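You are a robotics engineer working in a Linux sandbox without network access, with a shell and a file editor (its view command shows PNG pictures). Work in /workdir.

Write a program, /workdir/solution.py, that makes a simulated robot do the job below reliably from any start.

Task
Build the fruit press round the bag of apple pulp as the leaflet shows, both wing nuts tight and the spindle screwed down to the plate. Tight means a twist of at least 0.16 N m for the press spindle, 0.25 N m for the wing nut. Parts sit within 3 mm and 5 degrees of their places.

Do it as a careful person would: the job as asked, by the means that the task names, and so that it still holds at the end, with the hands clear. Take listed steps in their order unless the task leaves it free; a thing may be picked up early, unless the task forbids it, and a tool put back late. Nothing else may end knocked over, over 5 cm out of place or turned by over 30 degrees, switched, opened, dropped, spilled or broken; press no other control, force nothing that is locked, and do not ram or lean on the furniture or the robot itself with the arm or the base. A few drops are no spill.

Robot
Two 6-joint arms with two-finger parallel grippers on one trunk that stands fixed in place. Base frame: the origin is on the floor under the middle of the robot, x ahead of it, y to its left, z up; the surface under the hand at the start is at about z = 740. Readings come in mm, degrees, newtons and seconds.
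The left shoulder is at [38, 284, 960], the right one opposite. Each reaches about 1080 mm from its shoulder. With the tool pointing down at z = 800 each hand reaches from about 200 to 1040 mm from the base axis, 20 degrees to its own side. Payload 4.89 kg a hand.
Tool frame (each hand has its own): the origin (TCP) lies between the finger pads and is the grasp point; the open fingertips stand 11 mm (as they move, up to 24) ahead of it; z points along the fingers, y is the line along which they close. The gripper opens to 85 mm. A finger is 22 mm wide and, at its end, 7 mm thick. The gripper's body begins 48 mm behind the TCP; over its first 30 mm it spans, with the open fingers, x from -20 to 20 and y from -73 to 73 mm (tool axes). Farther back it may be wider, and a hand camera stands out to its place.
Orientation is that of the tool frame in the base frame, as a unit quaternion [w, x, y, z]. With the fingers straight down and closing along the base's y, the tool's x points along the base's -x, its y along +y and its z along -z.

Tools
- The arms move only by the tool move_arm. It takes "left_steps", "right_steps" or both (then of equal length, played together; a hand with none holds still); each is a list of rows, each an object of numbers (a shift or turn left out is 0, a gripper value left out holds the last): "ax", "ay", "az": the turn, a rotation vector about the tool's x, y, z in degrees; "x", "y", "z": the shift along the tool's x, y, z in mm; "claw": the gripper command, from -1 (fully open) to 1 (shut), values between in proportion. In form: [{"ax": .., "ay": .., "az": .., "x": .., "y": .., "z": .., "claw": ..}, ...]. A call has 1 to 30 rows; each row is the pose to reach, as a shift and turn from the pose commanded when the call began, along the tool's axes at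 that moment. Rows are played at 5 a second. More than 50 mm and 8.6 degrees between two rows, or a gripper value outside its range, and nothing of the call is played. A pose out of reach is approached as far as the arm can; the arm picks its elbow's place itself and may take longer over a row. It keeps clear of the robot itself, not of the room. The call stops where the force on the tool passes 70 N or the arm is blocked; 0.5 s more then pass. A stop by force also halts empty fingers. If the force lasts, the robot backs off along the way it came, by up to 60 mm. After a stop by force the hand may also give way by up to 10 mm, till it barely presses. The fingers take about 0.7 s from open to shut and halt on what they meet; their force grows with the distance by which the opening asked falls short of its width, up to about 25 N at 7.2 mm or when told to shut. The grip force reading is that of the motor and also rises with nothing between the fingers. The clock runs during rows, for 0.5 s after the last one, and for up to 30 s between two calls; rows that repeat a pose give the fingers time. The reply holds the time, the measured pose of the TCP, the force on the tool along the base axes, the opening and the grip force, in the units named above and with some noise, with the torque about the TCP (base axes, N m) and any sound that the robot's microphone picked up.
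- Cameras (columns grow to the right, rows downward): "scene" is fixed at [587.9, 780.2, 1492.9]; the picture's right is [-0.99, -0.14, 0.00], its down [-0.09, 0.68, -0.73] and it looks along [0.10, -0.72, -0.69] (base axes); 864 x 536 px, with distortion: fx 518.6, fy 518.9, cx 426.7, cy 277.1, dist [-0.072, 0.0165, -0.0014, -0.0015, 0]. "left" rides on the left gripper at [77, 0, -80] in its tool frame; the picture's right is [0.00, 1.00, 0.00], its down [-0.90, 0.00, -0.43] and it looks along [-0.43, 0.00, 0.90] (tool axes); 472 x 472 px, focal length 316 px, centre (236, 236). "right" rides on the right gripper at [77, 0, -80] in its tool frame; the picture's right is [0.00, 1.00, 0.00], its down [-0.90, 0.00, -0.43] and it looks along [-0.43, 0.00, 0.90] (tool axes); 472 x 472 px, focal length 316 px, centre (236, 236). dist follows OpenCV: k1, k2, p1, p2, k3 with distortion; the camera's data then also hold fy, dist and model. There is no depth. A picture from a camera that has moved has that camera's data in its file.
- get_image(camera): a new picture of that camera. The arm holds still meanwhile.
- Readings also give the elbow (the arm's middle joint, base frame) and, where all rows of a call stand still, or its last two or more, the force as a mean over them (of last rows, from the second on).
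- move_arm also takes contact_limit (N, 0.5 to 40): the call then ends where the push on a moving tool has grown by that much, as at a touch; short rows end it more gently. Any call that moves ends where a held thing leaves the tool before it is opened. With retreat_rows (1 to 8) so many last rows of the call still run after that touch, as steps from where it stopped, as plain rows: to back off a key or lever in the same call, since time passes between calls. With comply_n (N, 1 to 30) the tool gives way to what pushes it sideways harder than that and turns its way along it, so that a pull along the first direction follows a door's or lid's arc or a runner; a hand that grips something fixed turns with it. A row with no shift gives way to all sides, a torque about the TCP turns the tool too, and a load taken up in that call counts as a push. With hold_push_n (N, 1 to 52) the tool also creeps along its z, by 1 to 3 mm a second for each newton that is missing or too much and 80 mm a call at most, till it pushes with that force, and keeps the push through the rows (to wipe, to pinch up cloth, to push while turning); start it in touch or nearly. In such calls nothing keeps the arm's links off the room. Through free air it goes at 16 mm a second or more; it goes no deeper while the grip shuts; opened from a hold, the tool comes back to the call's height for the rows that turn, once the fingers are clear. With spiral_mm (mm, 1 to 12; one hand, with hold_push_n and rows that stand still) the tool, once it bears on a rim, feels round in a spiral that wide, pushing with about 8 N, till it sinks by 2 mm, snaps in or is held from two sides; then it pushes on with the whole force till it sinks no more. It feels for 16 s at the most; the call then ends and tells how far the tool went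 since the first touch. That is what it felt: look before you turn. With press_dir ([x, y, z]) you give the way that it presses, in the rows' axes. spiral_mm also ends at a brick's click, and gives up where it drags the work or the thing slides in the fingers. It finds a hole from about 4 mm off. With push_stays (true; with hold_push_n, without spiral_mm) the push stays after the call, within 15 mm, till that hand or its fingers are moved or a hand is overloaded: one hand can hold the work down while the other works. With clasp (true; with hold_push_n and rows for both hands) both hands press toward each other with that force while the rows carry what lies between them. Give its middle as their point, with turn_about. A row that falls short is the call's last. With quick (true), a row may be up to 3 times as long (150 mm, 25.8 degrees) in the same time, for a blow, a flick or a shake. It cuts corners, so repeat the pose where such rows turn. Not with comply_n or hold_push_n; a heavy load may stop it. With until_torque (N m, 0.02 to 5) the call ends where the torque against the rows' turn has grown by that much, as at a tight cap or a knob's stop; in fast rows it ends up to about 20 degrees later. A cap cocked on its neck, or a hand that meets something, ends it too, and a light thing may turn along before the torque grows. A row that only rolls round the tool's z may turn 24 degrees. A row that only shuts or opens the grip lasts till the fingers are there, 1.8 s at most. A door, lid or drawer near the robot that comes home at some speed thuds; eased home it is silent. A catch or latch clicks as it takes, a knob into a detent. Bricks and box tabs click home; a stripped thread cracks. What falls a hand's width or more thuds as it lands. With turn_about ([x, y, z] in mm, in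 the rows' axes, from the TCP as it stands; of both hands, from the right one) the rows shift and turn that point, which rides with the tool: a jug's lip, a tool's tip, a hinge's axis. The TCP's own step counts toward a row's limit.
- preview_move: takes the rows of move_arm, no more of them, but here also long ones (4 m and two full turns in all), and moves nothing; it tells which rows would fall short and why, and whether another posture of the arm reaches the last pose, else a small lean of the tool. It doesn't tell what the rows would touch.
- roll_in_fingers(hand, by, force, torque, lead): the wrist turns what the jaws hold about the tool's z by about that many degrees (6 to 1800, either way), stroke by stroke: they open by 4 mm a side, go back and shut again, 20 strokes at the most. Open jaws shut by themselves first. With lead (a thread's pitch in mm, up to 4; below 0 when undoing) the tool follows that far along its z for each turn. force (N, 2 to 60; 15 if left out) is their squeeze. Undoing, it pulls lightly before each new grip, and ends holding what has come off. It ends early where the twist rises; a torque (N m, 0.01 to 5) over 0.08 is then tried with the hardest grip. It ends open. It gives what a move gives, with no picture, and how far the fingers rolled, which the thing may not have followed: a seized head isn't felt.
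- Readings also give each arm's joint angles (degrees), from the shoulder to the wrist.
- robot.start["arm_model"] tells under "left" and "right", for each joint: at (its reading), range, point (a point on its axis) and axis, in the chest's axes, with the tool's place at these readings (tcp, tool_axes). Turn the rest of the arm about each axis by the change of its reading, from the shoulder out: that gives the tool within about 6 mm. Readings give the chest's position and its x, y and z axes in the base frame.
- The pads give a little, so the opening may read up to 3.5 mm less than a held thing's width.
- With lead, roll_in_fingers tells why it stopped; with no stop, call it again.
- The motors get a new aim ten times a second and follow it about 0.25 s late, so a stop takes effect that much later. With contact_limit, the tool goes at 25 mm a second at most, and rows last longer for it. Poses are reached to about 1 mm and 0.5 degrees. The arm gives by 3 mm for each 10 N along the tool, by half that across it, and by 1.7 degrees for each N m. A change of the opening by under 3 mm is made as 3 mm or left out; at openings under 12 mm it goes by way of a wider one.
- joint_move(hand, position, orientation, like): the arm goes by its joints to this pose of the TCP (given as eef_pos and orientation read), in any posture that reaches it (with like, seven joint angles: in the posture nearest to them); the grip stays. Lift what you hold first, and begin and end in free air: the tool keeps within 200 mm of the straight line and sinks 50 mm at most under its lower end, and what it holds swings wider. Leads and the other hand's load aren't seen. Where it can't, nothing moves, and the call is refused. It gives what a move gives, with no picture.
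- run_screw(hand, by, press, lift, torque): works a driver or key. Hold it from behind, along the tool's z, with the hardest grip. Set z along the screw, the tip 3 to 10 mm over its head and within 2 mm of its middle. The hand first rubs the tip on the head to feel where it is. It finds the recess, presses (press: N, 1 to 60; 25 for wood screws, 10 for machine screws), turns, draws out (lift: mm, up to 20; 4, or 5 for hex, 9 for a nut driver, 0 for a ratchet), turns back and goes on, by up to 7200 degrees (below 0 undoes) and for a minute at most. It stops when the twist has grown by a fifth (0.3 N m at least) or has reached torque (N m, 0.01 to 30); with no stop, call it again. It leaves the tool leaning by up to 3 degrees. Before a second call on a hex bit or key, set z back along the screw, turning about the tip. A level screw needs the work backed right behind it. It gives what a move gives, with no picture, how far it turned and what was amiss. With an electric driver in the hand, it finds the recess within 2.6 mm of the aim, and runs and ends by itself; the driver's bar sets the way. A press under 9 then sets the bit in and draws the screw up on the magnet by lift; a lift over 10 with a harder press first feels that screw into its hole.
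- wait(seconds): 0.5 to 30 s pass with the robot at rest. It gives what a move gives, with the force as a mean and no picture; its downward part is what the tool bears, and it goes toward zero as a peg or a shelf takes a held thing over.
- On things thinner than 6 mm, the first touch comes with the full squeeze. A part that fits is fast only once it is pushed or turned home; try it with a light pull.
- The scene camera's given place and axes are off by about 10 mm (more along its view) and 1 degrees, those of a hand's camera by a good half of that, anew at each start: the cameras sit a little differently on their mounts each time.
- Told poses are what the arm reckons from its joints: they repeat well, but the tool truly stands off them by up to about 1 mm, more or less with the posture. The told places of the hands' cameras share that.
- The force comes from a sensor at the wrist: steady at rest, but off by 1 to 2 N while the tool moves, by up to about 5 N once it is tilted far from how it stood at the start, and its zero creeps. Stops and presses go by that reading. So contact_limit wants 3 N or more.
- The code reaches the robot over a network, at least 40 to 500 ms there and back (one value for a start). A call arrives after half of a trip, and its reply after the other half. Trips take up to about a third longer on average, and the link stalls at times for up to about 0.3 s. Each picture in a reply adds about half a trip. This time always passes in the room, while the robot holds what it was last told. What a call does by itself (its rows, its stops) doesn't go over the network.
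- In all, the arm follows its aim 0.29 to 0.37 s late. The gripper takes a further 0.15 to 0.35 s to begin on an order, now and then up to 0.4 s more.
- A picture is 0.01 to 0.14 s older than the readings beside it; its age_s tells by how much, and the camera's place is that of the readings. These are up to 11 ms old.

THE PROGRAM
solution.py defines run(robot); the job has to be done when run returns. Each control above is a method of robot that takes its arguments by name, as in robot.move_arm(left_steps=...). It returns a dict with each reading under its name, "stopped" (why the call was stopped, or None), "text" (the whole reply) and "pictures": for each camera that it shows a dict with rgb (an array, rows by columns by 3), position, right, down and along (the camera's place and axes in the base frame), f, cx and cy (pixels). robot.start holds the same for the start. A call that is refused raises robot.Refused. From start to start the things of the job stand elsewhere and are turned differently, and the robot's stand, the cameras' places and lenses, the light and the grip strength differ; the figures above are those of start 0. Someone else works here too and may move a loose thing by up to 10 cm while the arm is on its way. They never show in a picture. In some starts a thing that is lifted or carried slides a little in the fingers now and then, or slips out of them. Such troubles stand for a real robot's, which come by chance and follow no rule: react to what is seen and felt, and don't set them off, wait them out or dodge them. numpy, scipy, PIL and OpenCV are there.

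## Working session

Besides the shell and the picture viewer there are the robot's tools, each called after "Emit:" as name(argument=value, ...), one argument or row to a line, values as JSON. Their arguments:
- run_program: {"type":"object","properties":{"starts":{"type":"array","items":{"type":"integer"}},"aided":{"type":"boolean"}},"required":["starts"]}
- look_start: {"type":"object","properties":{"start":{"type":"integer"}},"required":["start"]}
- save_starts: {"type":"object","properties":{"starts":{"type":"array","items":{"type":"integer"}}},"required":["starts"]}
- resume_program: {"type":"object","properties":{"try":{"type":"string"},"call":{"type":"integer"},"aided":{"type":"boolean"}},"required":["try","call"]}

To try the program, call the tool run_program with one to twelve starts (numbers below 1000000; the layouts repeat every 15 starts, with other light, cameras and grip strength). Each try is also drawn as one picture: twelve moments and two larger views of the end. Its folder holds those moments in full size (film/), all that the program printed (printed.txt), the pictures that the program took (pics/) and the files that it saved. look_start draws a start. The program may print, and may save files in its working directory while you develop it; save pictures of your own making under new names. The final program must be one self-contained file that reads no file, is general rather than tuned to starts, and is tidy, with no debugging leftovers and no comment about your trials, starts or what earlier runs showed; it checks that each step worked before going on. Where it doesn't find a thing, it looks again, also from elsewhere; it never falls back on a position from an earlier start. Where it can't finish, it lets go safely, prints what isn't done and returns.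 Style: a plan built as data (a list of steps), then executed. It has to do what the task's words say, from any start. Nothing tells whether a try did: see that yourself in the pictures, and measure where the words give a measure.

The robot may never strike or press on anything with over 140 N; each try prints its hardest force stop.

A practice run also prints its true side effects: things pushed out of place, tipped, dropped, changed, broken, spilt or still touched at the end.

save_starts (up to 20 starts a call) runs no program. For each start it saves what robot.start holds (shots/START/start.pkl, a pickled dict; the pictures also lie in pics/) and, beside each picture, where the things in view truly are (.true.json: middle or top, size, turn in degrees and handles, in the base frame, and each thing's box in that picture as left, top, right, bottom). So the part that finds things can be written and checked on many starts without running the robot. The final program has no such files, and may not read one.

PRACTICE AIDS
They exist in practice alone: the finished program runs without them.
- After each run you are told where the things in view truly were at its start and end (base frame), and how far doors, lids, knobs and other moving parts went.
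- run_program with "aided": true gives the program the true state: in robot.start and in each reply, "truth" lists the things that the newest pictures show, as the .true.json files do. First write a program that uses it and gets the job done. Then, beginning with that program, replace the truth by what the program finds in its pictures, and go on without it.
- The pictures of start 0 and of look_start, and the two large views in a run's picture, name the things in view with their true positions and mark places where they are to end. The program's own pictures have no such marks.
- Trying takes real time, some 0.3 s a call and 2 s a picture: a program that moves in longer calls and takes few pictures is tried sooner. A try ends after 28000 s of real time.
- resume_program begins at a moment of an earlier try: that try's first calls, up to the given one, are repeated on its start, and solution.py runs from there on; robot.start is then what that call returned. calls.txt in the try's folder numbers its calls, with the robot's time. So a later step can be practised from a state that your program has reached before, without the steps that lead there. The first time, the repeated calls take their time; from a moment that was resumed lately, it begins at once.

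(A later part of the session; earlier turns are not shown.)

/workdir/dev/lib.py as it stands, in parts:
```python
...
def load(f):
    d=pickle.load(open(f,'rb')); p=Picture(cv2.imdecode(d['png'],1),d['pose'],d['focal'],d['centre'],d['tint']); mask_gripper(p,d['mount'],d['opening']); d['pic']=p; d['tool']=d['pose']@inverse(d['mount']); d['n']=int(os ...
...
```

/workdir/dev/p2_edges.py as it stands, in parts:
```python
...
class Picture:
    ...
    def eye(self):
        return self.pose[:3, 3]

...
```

```bash
cd /workdir; cat dev/p7_job.py; cat dev/devhook.py dev/lg.py
```

```text
# ---------------------------------------------------------------- the job

KINDS = ("pan", "hoop", "plate", "bag", "beam", "spindle", "stave", "nut")
NEAR_REACHES = (7, 5, 3, 2, 1.5)
PECKS = np.vstack([np.zeros(3), 1.3 * heading(np.array([0, 180, 60, 240, 120, 300]))])


def refit(pictures, group, others, frame, freedom, wanted, spread=4.0):
    """Where a group of parts really is: the change of its pose, and the share of its edges found there.

    Where that share is less than wanted, the fit starts anew from places all round.
    """
    model = model_of(group, others, frame)
    free = np.flatnonzero(np.array(freedom[:3]) > 1)
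    starts = [np.zeros(6)] + [np.eye(6)[k] * size for k in free for size in (spread, -spread)]
    if freedom[5] >= 20:
        starts += [np.eye(6)[5] * spin for spin in (20, -20, 45, -45, 70, -70, 90)]
    best, best_share = frame, 0.0
    for start in starts:
        pose, share = fit_edges(pictures, model, nudge(frame, start), freedom, NEAR_REACHES)
        if share > best_share + 0.04:
            best, best_share = pose, share
        if best_share >= wanted:
            break
    return best @ inverse(frame), best_share


def middle_of(part):
    """A level frame in the middle of a part."""
    return shift(*carry(part.pose, skin_of(part.kind, 5)).mean(0))


class Builder:
    """Carries out the steps, and keeps track of what is where."""

    def __init__(self, robot):
        self.arms = {hand: Arm(robot, hand) for hand in HANDS}
        self.scene = Scene()

    # ------------------------------------------------------------ getting about

    def travel(self, arm, goal, opening=None):
        points = arm.points(max(arm.opening, opening or 0))
        arm.move(route(self.scene.room(arm.part), arm.hand, arm.aim, goal, points, 35 if arm.part else 45), opening)

    def park(self, arm):
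        if gap(arm.pose, parking(arm.hand))[0] > 20:
            self.travel(arm, parking(arm.hand))

    def use(self, hand):
        """This hand's arm, once the other one is out of its way."""
        for other in self.arms.values():
            if other.hand != hand:
                self.park(other)
        return self.arms[hand]

    # ------------------------------------------------------------ looking

    def pictures_from_above(self, hand, number):
        arm, shots = self.use(hand), []
        for pose in survey_poses(hand, number):
            self.travel(arm, pose)
            if arm.opening < 84:
                arm.grip(85)
            shots.append(arm.snap())
        if arm.mount is None:
            mount, share = find_mount(shots)
            DEV.log("mount", hand, share)  #dev
            if share < 0.3:
                raise Trouble(f"the {hand} camera does not show its fingers where they should be")
            arm.mount = mount
            arm.tint = table_tint([arm.develop(shot) for shot in shots])
        return [arm.develop(shot) for shot in shots]

    def survey(self):
        """Find every part on the table; look from elsewhere while one is missing."""
        scene, pictures = self.scene, []
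        for number in range(3):
            for hand in sorted(HANDS, key=lambda hand: -gap(self.arms[hand].pose, parking(hand))[0]):
                pictures += self.pictures_from_above(hand, number)
            survey = Survey(pictures)
            if scene.seated:
                scene.move_press(survey.find_press(scene.press))
            else:
                scene.pan = next(iter(survey.find("pan", 1, [])), None)
            if scene.pan is None:
                continue
            scene.table, scene.loose, missing = survey.table, [], []
            for kind in KINDS[1:]:
                seats = [seat for seat in SEATS if seat.kind == kind and seat not in scene.seated]
                found = survey.find(kind, len(seats), scene.parts) if seats else []
                scene.loose += found
                if len(found) < len(seats) and not self.find_at_seat(survey, seats[0]):
                    missing.append(kind)
            scene.clutter = survey.clutter(scene.parts)
            DEV.survey(self, missing, pictures)  #dev
            if not missing:
                return
        if scene.pan is None:
            raise Trouble("the pan is not to be seen")

    def find_at_seat(self, survey, seat):
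        """Whether the part that was last on its way lies in its seat or near it."""
        scene = self.scene
        if seat is not next(seat for seat in SEATS if seat not in scene.seated):
            return False
        part = survey.find_near(Part(seat.kind, scene.pan.pose @ seat.pose), scene.parts)
        if part:
            scene.loose.append(part)
            self.accept(part, seat)
        return part is not None

    def accept(self, part, seat):
        """Count a part as seated if it has been seen to sit true; else it stays a loose part."""
        scene = self.scene
        place = scene.pan.pose @ seat.pose
        offset = min((inverse(place @ twin) @ part.pose for twin in HANDLING[part.kind].twins[:4]), key=lean_of)
        aside, above = np.split(middle_of(part)[:3, 3] - middle_of(Part(part.kind, place))[:3, 3], [2])
        askew = abs(wrap(yaw_of(offset), 180)) if len(HANDLING[part.kind].twins) <= 4 else 0
        DEV.log("   accept?", aside, above, lean_of(offset), askew)  #dev
        if norm(aside) < (2.2 if part.kind in ("bag", "plate") else 3) and abs(above[0]) < 4 and max(lean_of(offset), askew) < 4.5:
            part.pose = place @ turn(Z * yaw_of(offset) * (part.kind in THREADS))
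            scene.loose.remove(part)
            scene.seated[seat] = part

    def look_at(self, arm, part, freedom=(4, 4, 0.7, 0.3, 0.3, 6)):
        """Measure a part from near by."""
        picture = arm.picture()
        change, share = refit([picture], [part], self.scene.parts, middle_of(part), freedom, 0.6 if freedom[5] < 20 else 0.75)
        DEV.look("part", self, arm, picture, [part], change, share)  #dev
        if share < 0.4:
            raise Trouble(f"the {part.kind} is not where it should be")
        part.pose = change @ part.pose

    def look_at_press(self, arm, picture, guides=("pan",)):
        """Measure where the press is; its turn is taken from the picture only while the sockets or both posts show."""
        scene = self.scene
        group = [part for part in scene.press if part.kind in guides]
        spin = 2 if arm.part is None and guides == ("pan",) or arm.part and arm.part.kind in ("bag", "stave") else 0
        change, share = refit([picture], group, scene.parts, scene.pan.pose @ shift(z=100), (3, 3, 0.7, 0, 0, spin), 0.45)
        DEV.look("press", self, arm, picture, group, change, share)  #dev
        if share < 0.25:
            raise Trouble("the press is not where it was")
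        scene.move_press(change @ scene.pan.pose)

    def measure_press(self, arm):
        self.travel(arm, view_of_press(self.scene.room(), arm.hand, self.scene.pan.pose), 85)
        picture = arm.picture()
        self.look_at_press(arm, picture)
        return picture

    def look_in_hand(self, arm, picture):
        """Measure how the part sits in the fingers: as it was taken, unless it has clearly slid down or swung."""
        part = arm.part
        if part.kind == "bag":
            return
        tool = picture.pose @ inverse(arm.mount)
        part.pose = tool @ arm.held
        frame = stand(*carry(tool, 14 * Z), yaw_of(tool @ turn(Z * 90)) - 90)
        model = model_of([part], (), frame)
        droop = 3 if part.kind == "hoop" else 0
        best, best_share = fit_edges([picture], model, frame, (1.5, 0.3, 0, droop, 0, 1.5), NEAR_REACHES)
        plain_share = best_share
        for slide, swing in [(3, 0), (7, 0), (11, 0), (0, 4), (0, -4)] if plain_share < 0.85 else ():
            pose, share = fit_edges([picture], model, nudge(frame, [0, 0, -slide, 0, swing, 0]), (1.5, 0.3, 2, droop, abs(swing), 1.5), NEAR_REACHES)
            if share > max(plain_share + 0.1, best_share + 0.03):
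                best, best_share = pose, share
        DEV.look("hand", self, arm, picture, [part], best @ inverse(frame), best_share)  #dev
        if best_share > 0.3:
            part.pose = best @ inverse(frame) @ part.pose
            arm.held = inverse(tool) @ part.pose

    # ------------------------------------------------------------ taking and putting

    def close_on(self, arm, tool, grasp):
        """Slide the open fingers in and shut them; they must meet nothing on the way, and then the right width."""
        back = arm.aim
        arm.place(tool @ shift(z=-38) if gap(back, tool)[0] > 40 else back)
        if arm.line(tool, 5, contact_limit=5) or gap(arm.pose, tool)[0] < 2.5:
            arm.grip(0)
            DEV.log("   gripped", arm.opening, "of", grasp.width, "at", (inverse(tool) @ arm.pose)[:3, 3], "F", arm.force)  #dev
            if abs(arm.opening - grasp.width) < 4.5:
                return
            arm.grip(grasp.opening)
        arm.line(back)
        raise Trouble("the fingers did not get their hold")

    def take(self, arm, part, grasp):
        tool = taken_at(part, grasp) @ grasp.pose
        self.travel(arm, backed_off(tool), grasp.opening)
        for _ in range(3):
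            self.look_at(arm, part)
            planned, tool = tool, taken_at(part, grasp) @ grasp.pose
            if joints_for(arm.hand, tool) is None or joints_for(arm.hand, backed_off(tool)) is None:
                raise Trouble(f"the {part.kind} has moved out of reach")
            if gap(planned, tool)[0] < 3 and gap(planned, tool)[1] < 4:
                break
            arm.move([backed_off(tool)])
        self.close_on(arm, tool, grasp)
        slip = (inverse(arm.pose) @ tool)[:3, 3]
        arm.part, arm.grasp, arm.origin = part, grasp, taken_at(part, grasp)
        arm.held = shift(slip[0], 0, slip[2]) @ inverse(tool) @ arm.origin
        if not arm.line(drawn_out(self.scene.room(part), Part(part.kind, arm.origin), arm.aim), 8):
            raise Trouble(f"the {part.kind} does not come free")

    def let_go(self, arm, opening):
        arm.part = None
        arm.grip(opening)
        arm.line(backed_off(arm.aim, True), 10)

    def tool_for(self, arm, goal, exact):
        """The tool pose that brings the held part to the goal; unless exact, at any turn about its upright axis."""
        spin = 0 if exact else yaw_of(arm.grasp.pose @ arm.held)
        return goal @ turn(Z * spin) @ inverse(arm.held)

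    def lower(self, arm, tool, home):
        """Go down till the part bears on something, and nudge it again while it gives; tells how far short of the pose it is."""
        for _ in range(3):
            before = arm.pose[2, 3]
            arm.line(shift(z=-4) @ tool, 2.5, contact_limit=4)
            short = arm.pose[2, 3] - tool[2, 3]
            DEV.log("   lowered", arm.pose[:3, 3] - tool[:3, 3], bool(arm.stopped), "F", arm.force)  #dev
            if short < min(home, 2.5) or before - arm.pose[2, 3] < 1.2:
                break
        return short

    def feel_in(self, arm, tool, home):
        """Press lightly and circle till the part sinks; tells how far short of the pose it is."""
        for _ in range(3):
            before = arm.pose[2, 3]
            arm.send([{}] * 3, arm.aim, hold_push_n=8, spiral_mm=3, press_dir=(-arm.aim[2, :3]).tolist())
            short = arm.pose[2, 3] - tool[2, 3]
            DEV.log("   felt", arm.pose[:3, 3] - tool[:3, 3], "F", arm.force)  #dev
            if short < home or before - arm.pose[2, 3] < 3:
                break
        return short

    def set_down(self, arm, goal):
        """Put the held part on the table."""
        part = arm.part
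        over = max(SET_DOWN, HANDLING[part.kind].lift)
        self.travel(arm, shift(z=over) @ self.tool_for(arm, goal, False))
        self.look_in_hand(arm, arm.picture())
        tool = self.tool_for(arm, goal, False)
        arm.place(shift(z=over) @ tool)
        if self.lower(arm, tool, 16) > 16:
            if goal is not arm.origin:
                raise Trouble(f"something is in the way of the {part.kind}")
            if part.kind == "spindle":
                self.feel_in(arm, tool, 16)
        self.let_go(arm, arm.grasp.opening)
        offset = inverse(goal) @ part.pose
        part.pose = goal @ stand(*offset[:2, 3], 0, yaw_of(offset))

    def caught(self, arm, hanging):
        """Whether a thread holds the part against a light pull; a nut is given a fifth of a turn first."""
        if arm.part.kind == "nut":
            arm.line(shift(z=-1) @ arm.aim)
            arm.roll(72, step=12)
        step = 1.2 if arm.aim[2, 2] < -0.8 else 0.7
        for _ in range(5):
            arm.play([shift(z=step) @ arm.aim] * 3)
            DEV.log("   pull", hanging - arm.force[2])  #dev
            if hanging - arm.force[2] > 2:
                arm.play([shift(z=-step) @ arm.aim])
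                return True
        return False

    def insert(self, arm, leg):
        """Put the held part into its seat: look, lower it, and where it bears on a rim try again a little aside."""
        scene, kind, handling = self.scene, leg.part.kind, HANDLING[leg.part.kind]
        place = inverse(scene.pan.pose) @ leg.goal

        def tool():
            pose = self.tool_for(arm, scene.pan.pose @ place, len(handling.twins) <= 4)
            if joints_for(arm.hand, shift(z=handling.entry) @ pose) is None:
                raise Trouble(f"the seat of the {kind} is out of reach")
            return pose

        def line_up(height):
            picture = arm.picture()
            self.look_in_hand(arm, picture)
            if handling.guides:
                self.look_at_press(arm, picture, handling.guides)
            arm.place(shift(z=max(height, arm.aim[2, 3] - tool()[2, 3] - 1)) @ tool())

        def rise(by):
            arm.line(shift(z=by) @ arm.aim, 4)

        self.travel(arm, shift(z=handling.over) @ tool())
        for feeling in (False, True):
            line_up(handling.over)
            if not arm.line(shift(z=handling.entry) @ tool(), 4, contact_limit=4):
                rise(5)
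            line_up(handling.entry)
            arm.rest()
            hanging = arm.force[2]
            for aside in PECKS[:1] if feeling and kind not in THREADS else PECKS * (1 + feeling):
                goal = shift(*aside) @ tool()
                if aside.any():
                    arm.place(shift(z=arm.aim[2, 3] - goal[2, 3]) @ goal)
                short = self.lower(arm, goal, handling.home)
                if short > handling.home and (feeling or short < handling.entry - 10):
                    short = self.feel_in(arm, goal, handling.home)
                if short < handling.home and (kind not in THREADS or self.caught(arm, hanging)):
                    return
                rise(max(handling.entry - 1 - arm.aim[2, 3] + goal[2, 3], 3))
            rise(max(handling.over - arm.aim[2, 3] + tool()[2, 3], 1))
        raise Trouble(f"the {kind} does not go into its seat")

    def carry_out(self, leg):
< truncated 53 characters >", round(180 - lean_of(leg.part.pose @ leg.grasp.pose)), "w", leg.grasp.width, leg.part.pose[:3, 3], "->", leg.seat.name if leg.seat else leg.goal[:3, 3])  #dev
        arm, part = self.use(leg.hand), leg.part
        if leg.seat and not HANDLING[part.kind].guides:
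            self.measure_press(arm)
        self.take(arm, part, leg.grasp)
        if leg.seat is None:
            return self.set_down(arm, leg.goal)
        self.insert(arm, leg)
        self.let_go(arm, leg.grasp.opening)
        seat = self.scene.pan.pose @ leg.seat.pose
        part.pose = seat @ turn(Z * yaw_of(inverse(seat) @ part.pose) * (part.kind in THREADS))
        self.look_at(arm, part, (2, 2, 1, 1, 1, 3) if part.kind in ("stave", "hoop", "beam") else (2, 2, 0.5, 0, 0, 3))
        self.accept(part, leg.seat)

    # ------------------------------------------------------------ the steps

    def bring_pan(self):
        """Pull the pan to where the hands reach all of the press, and clear what it would meet or shut in."""
        scene = self.scene
        for _ in range(4):
            goal = handy_place(scene)
            for _ in range(len(scene.loose)):
                leg = leg_out_of_the_way(scene, goal)
                if leg is None:
                    break
                self.carry_out(leg)
            if goal is scene.pan.pose:
                return
            hand, grasp = way_to_pull(scene, goal)
            arm = self.use(hand)
            DEV.log("PULL", hand, scene.pan.pose[:3, 3], yaw_of(scene.pan.pose), "->", goal[:3, 3], yaw_of(goal))  #dev
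            self.travel(arm, backed_off(scene.pan.pose @ grasp.pose), grasp.opening)
            self.look_at_press(arm, arm.picture())
            self.close_on(arm, scene.pan.pose @ grasp.pose, grasp)
            held = inverse(arm.pose) @ scene.pan.pose
            goal[2, 3] = scene.pan.pose[2, 3]
            arm.play([pose @ grasp.pose for pose in between(scene.pan.pose, goal, 4, 1.5)] + [goal @ grasp.pose])
            moved = arm.pose @ held
            DEV.log("   pulled", arm.force, arm.twist, arm.opening)  #dev
            scene.move_press(stand(*moved[:2, 3], goal[2, 3], yaw_of(moved)))
            self.let_go(arm, grasp.opening)
            self.look_at_press(arm, arm.picture())
        raise Trouble("the pan does not come within reach")

    def fit(self, seat):
        for _ in range(4):
            if seat not in self.scene.seated:
                self.carry_out(next_leg(self.scene, seat))
        if seat not in self.scene.seated:
            raise Trouble(f"the {seat.kind} does not get to its seat")

    def screw(self, seat):
        """Turn a nut or the spindle down its thread, half a turn at a time, till it is tight."""
        scene, part, thread = self.scene, self.scene.seated[seat], THREADS[seat.kind]
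        grasp = next(grasp for grasp in HANDLING[part.kind].grasps if grasp.cost == 0)
        top = backed_off(part.pose @ grasp.pose, True)
        arm = self.use(min(HANDS, key=lambda hand: (solve_arm(hand, top)[1] > MAX_STRETCH - 3, gap(self.arms[hand].pose, top)[0])))
        self.travel(arm, wound_back(arm.hand, top), thread.opening)
        self.look_at_press(arm, arm.picture(), HANDLING[part.kind].guides)
        axis = scene.pan.pose @ seat.pose
        lowest = (axis @ grasp.pose)[2, 3] - thread.travel
        self.look_at(arm, part, (1, 1, 1.5, 0, 0, 20))
        part.pose = stand(*axis[:2, 3], min(part.pose[2, 3], axis[2, 3]), yaw_of(part.pose))
        tool = wound_back(arm.hand, part.pose @ grasp.pose)
        arm.place(backed_off(tool, True))
        idle_twist, idle_force = arm.steady_twist(), arm.force
        self.close_on(arm, tool, Grasp(grasp.pose, grasp.width, thread.opening, 0, True))
        for _ in range(int(2 * thread.travel / thread.pitch) + 8):
            begin, rolled = arm.aim, arm.rolled
            left = max(begin[2, 3] - lowest, 0)
            free = arm.roll(90 - rolled, min(thread.pitch * (90 - rolled) / 360, left), 20 if left > 1.2 * thread.pitch else 7, until_torque=0.1)
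            DEV.log("   stroke", round(90 - rolled), "free", free, arm.pose[:3, 3], "F", arm.force - idle_force, "M", arm.twist - idle_twist, "w", arm.opening, "roll", arm.rolled)  #dev
            tight = not free and self.tighten(arm, thread.twist, idle_twist, idle_force)
            centre = begin[:3, 3] + 0.07 * (arm.force - idle_force) * [1, 1, 0]
            centre[2] = max(begin[2, 3] - thread.pitch * (arm.rolled - rolled) / 360, lowest)
            part.pose = shift(*centre) @ pointing(yaw_of(arm.aim) + 180) @ inverse(grasp.pose)
            if tight:
                self.let_go(arm, thread.opening)
                self.look_at(arm, part, (1, 1, 2, 0, 0, 20))
                DEV.log("   tight at", part.pose[2, 3] - axis[2, 3])  #dev
                if part.pose[2, 3] > axis[2, 3] - thread.travel + 4:
                    raise Trouble(f"the {part.kind} binds before it is down")
                return
            arm.grip(thread.opening)
            if thread.rise:
                arm.line(shift(z=thread.rise) @ part.pose @ grasp.pose)
            if arm.rolled > 25:
                arm.roll(-180)
            arm.line(shift(*centre) @ pointing(yaw_of(arm.aim) + 180), 6)
            arm.grip(0)
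            if abs(arm.opening - grasp.width) > 6:
                raise Trouble(f"the fingers have lost the {part.kind}")
        raise Trouble(f"the {part.kind} does not get tight")

    def tighten(self, arm, wanted, idle_twist, idle_force):
        """Turn on in small steps while the twist grows and the hand stays centred; tells whether it has reached what is wanted."""
        slack = 0
        while arm.rolled < MAX_ROLL - 10 and slack < 3 and norm((arm.force - idle_force)[:2]) < 11:
            arm.roll(3.5, step=2)
            twist = arm.steady_twist(2) - idle_twist
            DEV.log("   tighten", arm.rolled, "M", twist, "w", arm.opening, "F", arm.force - idle_force)  #dev
            if twist > wanted and arm.steady_twist() - idle_twist > 0.9 * wanted:
                return True
            slack = slack + 1 if twist < 0.1 else 0
        return False

    def inspect(self):
        """Look at the finished press from above: every part that shows must be in its place."""
        scene = self.scene
        arm = self.use(min(HANDS, key=lambda hand: gap(self.arms[hand].pose, scene.pan.pose)[0]))
        picture = self.measure_press(arm)
        for part in (part for part in scene.seated.values() if part.kind not in ("bag", "stave")):
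            change, share = refit([picture], [part], scene.parts, middle_of(part), (2, 2, 1, 0, 0, 20 * (part.kind in THREADS)), 0.5)
            DEV.look("final", self, arm, picture, [part], change, share)  #dev
            if share < 0.25:
                raise Trouble(f"the {part.kind} does not show in its place")

    def free_hands(self):
        """Put back what a hand still holds, and open fingers that are shut on the press."""
        for arm in self.arms.values():
            if arm.part:
                try:
                    self.set_down(arm, arm.origin)
                except Trouble:
                    if arm.part:
                        arm.line(shift(z=TABLE - carry(arm.aim, arm.points())[:, 2].min()) @ arm.aim, 4, contact_limit=4)
                        self.let_go(arm, arm.grasp.opening)
            elif arm.opening < 45:
                arm.grip(arm.opening + 10)

    def recover(self):
        self.free_hands()
        self.survey()

    def finish(self):
        self.free_hands()
        for arm in self.arms.values():
            self.park(arm)


def wound_back(hand, tool):
    """The tool turned by half turns till the wrist has room for a clockwise stroke."""
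    rolled = solve_arm(hand, tool)[0][5] * ROLL_SENSE[hand]
    return tool @ turn(Z * (wrap(rolled + 50, 180) - 50 - rolled))


@dataclass
class Step:
    name: str
    action: object
    arguments: tuple = ()


def steps_for(seat):
    put = Step(f"put {seat.name}", Builder.fit, (seat,))
    return [put, Step(f"tighten {seat.name}", Builder.screw, (seat,))] if seat.kind in THREADS else [put]


PLAN = [Step("find the parts", Builder.survey),
        Step("bring the pan within reach", Builder.bring_pan),
        *(step for seat in SEATS for step in steps_for(seat)),
        Step("check the finished press", Builder.inspect)]
TRIES = 4


def run(robot):
    builder = Builder(robot)
    plan = list(PLAN)
    plan = DEV.begin(robot, builder, plan)  #dev
    troubles = 0
    while plan and troubles < TRIES:
        try:
            if troubles:
                builder.recover()
            DEV.step(builder, plan)  #dev
            plan[0].action(builder, *plan[0].arguments)
            plan, troubles = plan[1:], 0
        except (Trouble, robot.Refused) as trouble:
            print(f"Trouble at '{plan[0].name}': {trouble}")
            DEV.trouble(trouble)  #dev
            troubles += 1
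    try:
        builder.finish()
    except (Trouble, robot.Refused) as trouble:
        print(f"The hands could not be parked: {trouble}")
    print("Not done: " + "; ".join(step.name for step in plan) if plan else "The press is built.")


class DEV:
    import pickle, traceback, time, os, json
    file = None; n = 0; t = 0.0; truth = None; calls = 0; robot = None; seen = []
    @classmethod
    def log(c, *a):
        c.file = c.file or open('log.txt', 'w')
        print(f'{c.t:6.0f}', *[np.round(x, 1).tolist() if isinstance(x, np.ndarray) else round(float(x), 2) if isinstance(x, (float, np.floating)) else x for x in a], file=c.file); c.file.flush()
    @classmethod
    def reply(c, arm, r):
        c.t = r['t']; c.calls += 1
        for l in r.get('text', '').split('\n'):
            if not l.startswith(('left_', 'right_', 't:', 'chest', 'left joints', 'right joints')) and 'force on the tool changed' not in l and 'torque grew' not in l and l.strip(): c.log('   TEXT', l[:170])
    @classmethod
    def snap(c, arm):
        r = arm.robot.get_image(camera=arm.hand); c.truth = r.get('truth'); c.seen = (c.seen + [c.truth])[-24:]; c.n += 1; c.shot = r['pictures'][arm.hand]
        return c.shot
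    @classmethod
    def true_of(c, part):
        N = {'press pan': 'pan', 'stave': 'stave', 'muslin pulp bag': 'bag', 'steel hoop': 'hoop', 'pressing plate': 'plate', 'cross beam': 'beam', 'wing nut': 'nut', 'press spindle': 'spindle'}
        T = [t for t in c.truth or [] if N.get(t['name']) == part.kind]
        if not T: return ''
        m = carry(part.pose, {'pan': [0, -10.3, 94], 'stave': [0, 0, 46], 'bag': [0, 0, 33], 'hoop': [0, 0, 8], 'plate': [0, 0, 21.5], 'beam': [0, 0, 11], 'nut': [0, 0, 10], 'spindle': [0, 0, 48.5]}[part.kind])
        t = min(T, key=lambda t: norm(np.array(t['centre']) - m)); e = m - t['centre']
        y = '' if part.kind in ('hoop', 'plate') else f" y{wrap(yaw_of(part.pose) - t['yaw'], 180):.0f}"
        return f"ERR {np.round(e, 1).tolist()}{y} tilt {min(lean_of(part.pose), 180 - lean_of(part.pose)):.1f}/{t['tilt']}"
    @classmethod
    def look(c, tag, b, arm, picture, group, change, share):
        p = group[0]; m = middle_of(p)[:3, 3]; d = carry(change, m) - m; a = rotvec(change)
        if tag == 'hand': R = arm.pose[:3, :3]; d = d @ R; a = a @ R
        c.log(f'   #{c.n} {tag} {p.kind} share {share:.2f} d', d, 'a', a, c.true_of(Part(p.kind, change @ p.pose)))
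        c.os.makedirs('looks', exist_ok=True)
        c.pickle.dump(dict(png=cv2.imencode('.png', np.uint8(picture.rgb))[1], pose=picture.pose, focal=picture.focal, centre=picture.centre, tint=picture.tint, mount=arm.mount, opening=arm.opening,
                           group=[b.scene.parts.index(g) for g in group], parts=[(q.kind, q.pose) for q in b.scene.parts], change=change, share=share, truth=c.truth, hand=arm.hand), open(f'looks/{c.n:03d}_{tag}.pkl', 'wb'))
    @classmethod
    def survey(c, b, missing, pictures):
        if c.t > 200:
            c.os.makedirs('looks', exist_ok=True)
            c.pickle.dump(dict(pics=[dict(png=cv2.imencode('.png', np.uint8(p.rgb))[1], pose=p.pose, focal=p.focal, centre=p.centre, tint=p.tint, clear=np.packbits(p.clear > 0.5)) for p in pictures[-24:]],
                               parts=[(q.kind, q.pose) for q in b.scene.parts], seated=len(b.scene.seated), truth=c.seen), open(f'looks/{c.n:03d}_survey.pkl', 'wb'))
        c.log('SURVEY missing', missing, 'cpu', c.time.process_time(), *[f'{p.kind[:3]}({m[0]:.0f},{m[1]:.0f},{m[2]:.0f})' for p in b.scene.parts if p not in b.scene.seated.values() for m in [middle_of(p)[:3, 3]]])
    @classmethod
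    def step(c, b, plan):
        c.log('STEP', plan[0].name, 'call', c.calls + c.n - 2, 'cpu', round(c.time.process_time()))
        c.os.makedirs('state', exist_ok=True); s = b.scene
        c.pickle.dump(dict(name=plan[0].name, pan=s.pan and s.pan.pose, seated={SEATS.index(k): p.pose for k, p in s.seated.items()}, loose=[(p.kind, p.pose) for p in s.loose], clutter=s.clutter.astype(np.float16), table=s.table,
                           arms={h: (a.mount, a.tint, a.aim) for h, a in b.arms.items()}), open(f'state/{c.calls + c.n - 2:04d}.pkl', 'wb'))
    @classmethod
    def trouble(c, e):
        c.log('TROUBLE', e, '|', ' < '.join(f.name for f in c.traceback.extract_tb(e.__traceback__)[:0:-1]))
    @classmethod
    def begin(c, robot, b, plan):
        opt = c.json.load(open('/workdir/dev/options.json'))
        if robot.start['t'] > 0:
            d = c.pickle.load(open(opt['state'], 'rb')); s = b.scene
            s.pan = Part('pan', d['pan']); s.seated = {SEATS[k]: Part(SEATS[k].kind, p) for k, p in d['seated'].items()}; s.loose = [Part(*p) for p in d['loose']]
            s.clutter = d['clutter'].astype(np.float32); s.table = d['table']
            for h, a in b.arms.items(): a.mount, a.tint, a.aim = d['arms'][h]
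            plan = plan[[p.name for p in plan].index(d['name']):]
            c.calls += int(opt['state'][-8:-4])
        if opt.get('stop'): plan = plan[:[p.name for p in plan].index(opt['stop'])]
        return plan
import sys,re
f=sys.argv[1]; a=float(sys.argv[2]) if len(sys.argv)>2 else 0; b=float(sys.argv[3]) if len(sys.argv)>3 else 1e9; mode=sys.argv[4] if len(sys.argv)>4 else 'all'
for l in open(f'/workdir/runs/{f}/log.txt'):
    try: t=float(l.split()[0])
    except: continue
    if not a<=t<=b: continue
    if mode=='odd':
        m=re.search(r'share ([0-9.]+)',l); e=re.search(r'ERR \[(.*?)\]',l); d=re.search(r' d \[(.*?)\]',l); lo=re.search(r'lowered \[(.*?)\]',l)
        big=lambda x,k: x and max(abs(float(v)) for v in x.group(1).split(','))>k
        if m and float(m.group(1))>.5 and not big(e,2.6) and not big(d,2.5): continue
        if 'STEP' in l or 'gripped' in l or (lo and not big(lo,2.2)) or ('stroke' in l and 'True' in l): continue
        if 'LEG stave' in l and 'tilt 0' in l and 'socket' in l: continue
    print(re.sub(r'\s+',' ',l.replace(', ',',').replace('[','').replace(']','').replace('-0.0','0').replace('0.0,','0,'))[:170].strip())
```

```bash
cd /workdir; for s in 16 19 20 21 24 25 26 17; do echo == $s; grep -h -B3 "MOVE FAILED" runs/023_start$s/log.txt | head -8 | cut -c1-200; done; head -5 runs/023_start16/calls.txt; ls runs/023_start16
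```

```text
== 16
   475    #62 press pan share 0.51 d [0.7, 0.3, 0.3] a [0.0, 0.0, -0.0] ERR [1.6, -0.4, 0.4] y1 tilt 0.0/0
   484    #63 hand stave share 0.60 d [0.4, -0.0, -0.0] a [-0.0, 0.0, -0.2] ERR [0.6, -0.7, -1.1] y-1 tilt 0.2/180
   484    #63 press pan share 0.54 d [-0.5, -0.4, 0.4] a [0.0, 0.0, 0.3] ERR [1.2, -0.8, 0.8] y1 tilt 0.0/0
   487    MOVE FAILED True 0.41 4.46 None [781.5, 3.5, 906.1] [781.7, 3.7, 906.4] [-0.2, -0.1, 0.2] 10.0
--
   579 LEG stave left tilt 0 w 10 [856.3, 206.6, 739.8] -> stave 8 in its socket
   608    #89 part stave share 0.89 d [0.7, -0.2, -0.3] a [-0.0, -0.1, -1.1] ERR [2.0, -0.7, -0.6] y0 tilt 0.1/180
   614    gripped 10.0 of 10 at [-0.2, -0.4, 0.1] F [0.2, -0.8, 0.4]
== 19
   469    #62 part stave share 0.86 d [-0.3, 0.1, -0.1] a [-0.1, 0.1, -0.5] ERR [-0.3, 1.4, -1.9] y-0 tilt 3.4/0
   471    #63 part stave share 0.84 d [0.1, -0.1, 0.0] a [0.0, -0.1, 0.7] ERR [-0.2, 1.4, -1.9] y1 tilt 3.3/0
   480    gripped 9.9 of 10 at [-0.6, -0.3, 0.7] F [0.6, -0.0, 0.6]
   489    MOVE FAILED True 0.81 6.26 None [858.1, 140.6, 981.6] [858.4, 140.0, 981.2] [0.2, 0.0, -0.1] 9.9
   489 TROUBLE the left arm did not get where it was sent | move < travel < insert < carry_out < fit
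   497    MOVE FAILED True 0.83 4.87 None [857.2, 141.4, 900.9] [857.7, 142.1, 901.1] [-0.4, -0.1, 0.5] 9.9
--
   606    #89 part stave share 0.80 d [0.2, 0.3, 0.0] a [0.1, -0.2, -0.6] ERR [-0.4, 0.8, -0.6] y1 tilt 4.7/0
== 20
   603 LEG stave left tilt 0 w 10 [647.7, 485.1, 739.9] -> stave 8 in its socket
   608    #86 part stave share 0.95 d [0.4, -0.3, -0.2] a [-0.0, -0.1, 0.6] ERR [1.0, -0.2, -0.3] y-1 tilt 0.1/0
   614    gripped 10.0 of 10 at [-0.8, 0.1, 0.2] F [0.2, 1.2, 0.8]
   623    MOVE FAILED True 0.67 5.25 None [770.1, 7.8, 983.3] [769.6, 8.0, 983.7] [0.0, 0.4, 0.9] 10.0
== 21
   495 LEG hoop left tilt 12 w 20 [1009.4, 314.2, 740.0] -> the hoop on the staves
   501    #63 part hoop share 0.75 d [0.6, -1.3, -0.1] a [-0.2, -0.0, 0.5] ERR [-0.0, -1.1, -0.1] tilt 0.2/0
   507    gripped 21.1 of 20 at [-0.3, 0.6, -0.2] F [-0.1, 0.2, 0.9]
   514    MOVE FAILED True 0.17 4.55 None [680.8, 23.3, 931.6] [680.7, 23.4, 931.7] [-0.2, 0.7, -2.4] 21.1
--
   608 LEG hoop left tilt 0 w 20 [1008.8, 313.7, 740.0] -> the hoop on the staves
   630    #89 part hoop share 0.75 d [0.8, -1.1, -0.0] a [-0.2, -0.0, 0.1] ERR [-0.4, -1.4, -0.0] tilt 0.2/0
   636    gripped 21.6 of 20 at [0.2, -0.3, -0.4] F [0.1, -0.4, -0.2]
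== 24
   688    #112 part stave share 0.89 d [-0.2, 0.1, -0.3] a [0.2, 0.1, 0.0] ERR [-1.0, 0.3, -1.1] y0 tilt 4.0/0
   688    accept? [-0.2, 0.1] [-0.3] 5.58 0.01
   688 LEG stave left tilt 4 w 10 [784.9, 305.5, 789.0] -> stave 7 in its socket
   696    MOVE FAILED True 0.94 4.28 None [784.6, 305.6, 928.6] [785.1, 305.0, 928.0] [-0.9, 0.0, -0.4] 23.6
--
   770 SURVEY missing [] cpu 119.35 pan(814,264,800) hoo(924,439,747) pla(915,20,752) bea(750,-250,748) spi(950,-103,813) sta(744,633,744) sta(785,306,836) nut(643,-35,749) nut(880,-193,749)
   770 STEP put stave 7 in its socket call 402 cpu 119
   770 LEG stave left tilt 6 w 10 [785.3, 304.9, 790.1] -> stave 7 in its socket
== 25
   643    #89 part stave share 0.78 d [-0.2, 0.8, 0.1] a [0.0, -0.1, 0.8] ERR [-0.6, 1.0, -1.1] y1 tilt 3.5/0
   645    #90 part stave share 0.70 d [0.1, 0.2, 0.1] a [0.1, -0.1, -0.2] ERR [-0.5, 1.2, -1.0] y1 tilt 3.5/0
   653    gripped 10.1 of 10 at [0.5, 0.1, -0.1] F [0.3, 0.2, 0.8]
   663    MOVE FAILED True 0.39 6.23 None [863.6, 229.1, 982.1] [863.8, 229.2, 981.8] [-0.2, 0.3, -0.1] 10.1
   663 TROUBLE the left arm did not get where it was sent | move < travel < insert < carry_out < fit
   671    MOVE FAILED True 0.86 4.84 None [862.8, 230.0, 902.1] [863.4, 229.9, 902.7] [0.0, 0.7, 0.4] 10.1
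--
   788    #116 part stave share 0.72 d [-0.3, -0.4, -0.0] a [-0.1, 0.1, -0.2] ERR [-0.9, -0.4, -0.2] y0 tilt 5.0/0
== 26
  1589 SURVEY missing [] cpu 293.57 pan(791,129,800) hoo(1064,403,747) pla(975,-91,752) bea(670,-200,748) spi(1030,-225,813) sta(812,179,829) nut(968,-348,749) nut(894,-302,749)
  1589 STEP put stave 8 in its socket call 717 cpu 294
  1589 LEG stave left tilt 18 w 10 [810.8, 178.3, 783.5] -> stave 8 in its socket
  1615    MOVE FAILED True 0.66 10.93 None [825.1, 171.1, 919.7] [825.4, 171.5, 920.1] [0.0, -1.9, 1.3] 24.5
--
  1707 LEG stave left tilt 15 w 10 [826.6, 168.9, 786.8] -> stave 8 in its socket
  1740    TEXT stops so far: 1, the hardest at 70 N
  1740    TEXT stopped in row 19 (left hand): the force on the tool passed its limit at 70 N (the readings are from after the stop); the commanded pose is now the measured one
== 17
  1440 SURVEY missing [] cpu 301.94 pan(780,167,801) hoo(994,511,747) pla(944,-83,752) bea(763,-335,748) spi(1048,-154,813) sta(1021,308,744) sta(782,122,829) nut(681,-65,749) nut(649,-143,749)
  1440 STEP put stave 7 in its socket call 737 cpu 302
  1440 LEG stave left tilt 14 w 10 [781.2, 119.3, 783.0] -> stave 7 in its socket
  1467    MOVE FAILED True 0.97 10.82 None [768.5, 129.2, 922.1] [769.2, 128.5, 922.1] [0.7, -0.2, 0.2] 23.9
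1 2.8 s move_arm
2 6.8 s move_arm
3 7.0 s get_image
4 9.7 s move_arm
5 9.9 s get_image
calls.txt
film
film.png
log.txt
looks
pics
printed.txt
solution.py
state
```

```bash
cd /workdir; python - <<'E'
import pickle,glob,numpy as np
for s in (16,23,26):
    print(s,[f"{np.abs((lambda R:R.T@R-np.eye(3))(d['pan'][:3,:3])).max():.0e}" for f in sorted(glob.glob(f'runs/023_start{s}/state/*.pkl')) for d in [pickle.load(open(f,'rb'))] if d['pan'] is not None])
E
cat dev/p2_edges.py
```

```text
16 ['1e-16', '6e-15', '1e-13', '4e-12', '9e-11', '2e-09', '6e-08', '1e-06', '4e-05', '9e-04', '4e-02', '9e-02', '2e-01']
23 ['2e-16', '2e-16', '6e-15', '2e-13', '4e-12', '1e-10', '3e-09', '6e-08', '2e-06', '4e-05', '1e-03', '1e+02', '2e+17', '4e+137']
26 ['4e-16', '4e-16', '1e-14', '3e-13', '7e-12', '2e-10', '4e-09', '3e-08', '9e-07', '2e-05', '5e-04', '4e-03', '3e-02', '7e-02']


# ---------------------------------------------------------------- pictures and edge fitting

CAMERA_MOUNT = shift(77, 0, -80) @ turn(-Y * 25.5) @ turn(Z * 90)


def sample(image, uv):
    """Bilinear values of an image at pixel positions (the first pixel's middle is 0.5, 0.5)."""
    uv = np.clip(np.nan_to_num(np.asarray(uv, np.float32)), -50, 4000) - 0.5
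    flat = uv.reshape(-1, 2)
    rows = -(-len(flat) // 512)
    grid = np.zeros((max(rows, 1) * 512, 2), np.float32)
    grid[:len(flat)] = flat
    values = cv2.remap(image, grid.reshape(-1, 512, 2), None, cv2.INTER_LINEAR, borderMode=cv2.BORDER_REPLICATE)
    return values.reshape(-1, *image.shape[2:])[:len(flat)].reshape(uv.shape[:-1] + image.shape[2:])


class Picture:
    """One hand camera picture with the camera's pose."""

    def __init__(self, rgb, pose, focal, centre, tint=None):
        self.rgb = np.asarray(rgb, np.float32)
        self.grey = self.rgb.mean(2)
        self.pose, self.focal, self.centre, self.tint = pose, focal, np.asarray(centre, float), tint
        self.clear = np.ones(self.grey.shape, np.float32)

    @property
    def eye(self):
        return self.pose[:3, 3]

    def project(self, points):
        local = (np.asarray(points, float) - self.eye) @ self.pose[:3, :3]
        return self.centre + self.focal * local[..., :2] / np.maximum(local[..., 2:], 1e-3)

    def rays(self, uv):
        flat = (np.asarray(uv, float) - self.centre) / self.focal
        return unit(np.concatenate([flat, np.ones_like(flat[..., :1])], -1) @ self.pose[:3, :3].T)

    def on_level(self, uv, height):
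        rays = self.rays(uv)
        return self.eye + rays * (height - self.eye[2]) / np.minimum(rays[..., 2:], -1e-3)

    def shows(self, uv):
        """Which pixel positions lie in the picture and off the gripper."""
        inside = ((uv > 3) & (uv < np.array(self.grey.shape[::-1]) - 3)).all(-1)
        return inside & (sample(self.clear, uv) > 0.5)


ANY, BRIGHT, DARK, WARM, RIDGE = range(5)


class Edges:
    """Sample points on a model's edges: place, direction, the way out, and what the inner side looks like."""

    def __init__(self):
        self.points, self.along, self.out = np.zeros((3, 0, 3))
        self.kind = np.zeros(0, int)

    def add(self, points, along, out, kind, keep=True):
        points = np.atleast_2d(points)
        keep = np.broadcast_to(keep, len(points))
        self.points = np.vstack([self.points, points[keep]])
        self.along = np.vstack([self.along, np.broadcast_to(along, points.shape)[keep]])
        self.out = np.vstack([self.out, np.broadcast_to(out, points.shape)[keep]])
        self.kind = np.r_[self.kind, np.broadcast_to(kind, len(points))[keep]]

    def line(self, a, b, count, out, kind):
        self.add(np.linspace(a, b, count), unit(np.subtract(b, a, dtype=float)), out, kind)

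    def ring(self, centre, radius, count, kind, keep=None):
        """A level circle; `keep` picks points from their places and outward directions."""
        out = heading(np.arange(count) * 360.0 / count)
        points = np.asarray(centre, float) + radius * out
        self.add(points, np.cross(Z, out), out, kind, True if keep is None else keep(points, out))


def match_edges(picture, edges, pose, reach):
    """For each model point the nearest fitting picture edge: its pixel, the normal, and whether one was found."""
    points = carry(pose, edges.points)
    uv = picture.project(points)
    along = unit(picture.project(points + 0.1 * edges.along @ pose[:3, :3].T) - uv)
    normal = np.stack([-along[:, 1], along[:, 0]], 1)
    outward = ((picture.project(points + 0.1 * edges.out @ pose[:3, :3].T) - uv) * normal).sum(1)
    normal *= np.where(outward < 0, -1, 1)[:, None]
    steps = np.arange(-reach - 3.5, reach + 3.51, 0.25)
    across = uv[:, None] + normal[:, None] * steps[:, None]
    profile = np.mean([sample(picture.rgb, across + along[:, None] * k) for k in (-1, 0, 1)], 0)
    slope = ndimage.gaussian_filter1d(profile, 3, axis=1, order=1) * 4
    crest = ndimage.gaussian_filter1d(profile[..., :2].mean(2), 4, axis=1, order=2) * -16
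    answers = [norm(slope) / np.sqrt(3), -slope.mean(2), slope.mean(2), slope[..., 1] - slope[..., 0], crest]
    answer = np.choose(edges.kind[:, None], answers)
    peak = np.zeros(answer.shape, bool)
    peak[:, 1:-1] = (answer[:, 1:-1] >= answer[:, :-2]) & (answer[:, 1:-1] > answer[:, 2:]) & (answer[:, 1:-1] > 2.5)
    merit = np.where(peak & (abs(steps) <= reach), np.sqrt(abs(answer)) * np.exp(-0.5 * (steps / reach) ** 2), 0)
    best, row = np.clip(merit.argmax(1), 1, len(steps) - 2), np.arange(len(uv))
    before, at, after = answer[row, best - 1], answer[row, best], answer[row, best + 1]
    offset = steps[best] + 0.25 * np.clip(0.5 * (before - after) / np.minimum(before - 2 * at + after, -1e-6), -1, 1)
    shown = picture.shows(uv) & picture.shows(uv + 2 * normal) & picture.shows(uv - 2 * normal)
    return uv + normal * offset[:, None], normal, shown & (merit.max(1) > 0), shown


LEVEL = (5.0, 5.0, 0.0, 0.0, 0.0, 10.0)
LEVEL_ROUND = (5.0, 5.0, 0.0, 0.0, 0.0, 0.0)


def nudge(pose, change):
    return pose @ shift(*change[:3]) @ turn(change[3:])


def fit_edges(pictures, model, pose, freedom=LEVEL, reaches=(4, 3, 2, 1.5)):
    """Move a model till its edges lie on the pictures' edges.

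    `model` gives the edges for an eye in the model's frame; `freedom` is how far each of the six
    coordinates may be expected to be off. Returns the pose and the share of the edges that was found.
    """
    freedom = np.array(freedom, float)
    free = np.flatnonzero(freedom)
    change = np.zeros(6)
    share = 0.0
    for reach in reaches:
        here = nudge(pose, change)
        found, shown = [], 0
        for picture in pictures:
            edges = model(carry(inverse(here), picture.eye))
            if len(edges.points):
                uv, normal, hit, seen = match_edges(picture, edges, here, reach)
                found.append((picture, edges.points[hit], uv[hit], normal[hit]))
                shown += seen.sum()
        if sum(len(entry[1]) for entry in found) < 8:
            return here, 0.0

        def misses(values):
            moved = nudge(pose, values)
            return np.concatenate([((p.project(carry(moved, points)) - uv) * normal).sum(1) for p, points, uv, normal in found])

        for _ in range(4):
            miss = misses(change)
            slopes = np.stack([(misses(change + 0.01 * np.eye(6)[k]) - miss) / 0.01 for k in free], 1)
            weight = 1 / (1 + (miss / (0.25 * reach)) ** 2)
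            stiffness = slopes.T @ (slopes * weight[:, None]) + np.diag(1 / freedom[free] ** 2)
            change[free] -= np.linalg.solve(stiffness, slopes.T @ (miss * weight) + change[free] / freedom[free] ** 2)
        share = float((abs(misses(change)) < 0.8).sum() / max(shown, 1))
    return nudge(pose, change), share


def pad_edges(_eye):
    """The edges of the two open finger pads in the tool frame."""
    edges = Edges()
    for side in (-1, 1):
        face = side * 42.6
        edges.line([-11, face, -24.2], [-11, face, 4], 24, -side * Y, DARK)
        edges.line([-5, face, 11], [7, face, 11], 8, Z, DARK)
        edges.line([11, face + side * 1.37, -24.2], [11, face + side * 1.37, 6], 20, side * Y, DARK)
        edges.line([11, face + side * 6.52, -24.2], [11, face + side * 6.52, -8], 12, -side * Y, DARK)
        edges.line([-11, face + side * 0.4, -26.24], [-11, face + side * 1.2, -26.24], 2, -Z, DARK)
    return edges


def find_mount(shots):
    """The camera's true pose on the tool, from where the open pads stand in its pictures."""
    picture = Picture(np.median([shot["rgb"] for shot in shots], 0), CAMERA_MOUNT, shots[0]["f"], (shots[0]["cx"], shots[0]["cy"]))
    span = 36
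    grey = np.pad(cv2.GaussianBlur(np.minimum(picture.grey, 110), (0, 0), 1.2), 2 * span, mode="edge")
    edges = pad_edges(None)
    guesses = []
    for depth, roll in itertools.product(range(-16, 17, 2), (-1.2, 0, 1.2)):
        picture.pose = nudge(CAMERA_MOUNT, [0, 0, depth, 0, 0, roll])
        uv = picture.project(edges.points)
        out = unit(picture.project(edges.points + 0.1 * edges.out) - uv)
        score = 0
        for sign in (1, -1):
            for u, v in np.round(uv + 2.5 * sign * out + span).astype(int):
                score = score + sign * grey[v:v + 2 * span + 1, u:u + 2 * span + 1]
        down, right = np.array(np.unravel_index(score.argmax(), score.shape)) - span
        guesses.append((score.max(), [-0.32 * right, -0.32 * down, depth, 0, 0, roll]))
    picture.pose = nudge(CAMERA_MOUNT, max(guesses)[1])
    tool, share = fit_edges([picture], pad_edges, np.eye(4), (8, 8, 8, 3, 3, 3), (5, 4, 3, 2, 1.5, 1.2))
    return inverse(tool) @ picture.pose, share


SOCKET_RADIUS, SOCKET_TOP, PAN_FLOOR, PAN_RADIUS = 53.0, 65.1, 50.0, 85.3


def socket_pose(pan, number):
    """Where a stave's foot stands in this socket: x along its width, y across it."""
    return pan @ turn(Z * (22.5 + 45 * number)) @ shift(SOCKET_RADIUS, 0, PAN_FLOOR) @ turn(Z * 90)


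def pan_edges(eye):
    edges = Edges()
    for number in range(8):
        mouth = socket_pose(np.eye(4), number) @ shift(z=SOCKET_TOP - PAN_FLOOR)
        for side in (-1, 1):
            edges.line(*carry(mouth, [[-12.5, side * 6.5, 0], [12.5, side * 6.5, 0]]), 6, mouth[:3, 1], RIDGE)
            edges.line(*carry(mouth, [[side * 16.6, -2.3, 0], [side * 16.6, 2.3, 0]]), 2, mouth[:3, 0], RIDGE)
    edges.ring([0, 0, 61.5], PAN_RADIUS, 72, WARM,
               lambda points, out: (((points - eye) * out).sum(1) > 0) & (abs(out[:, 1]) > 0.24) & (out[:, 1] > -0.97))
    return edges
```

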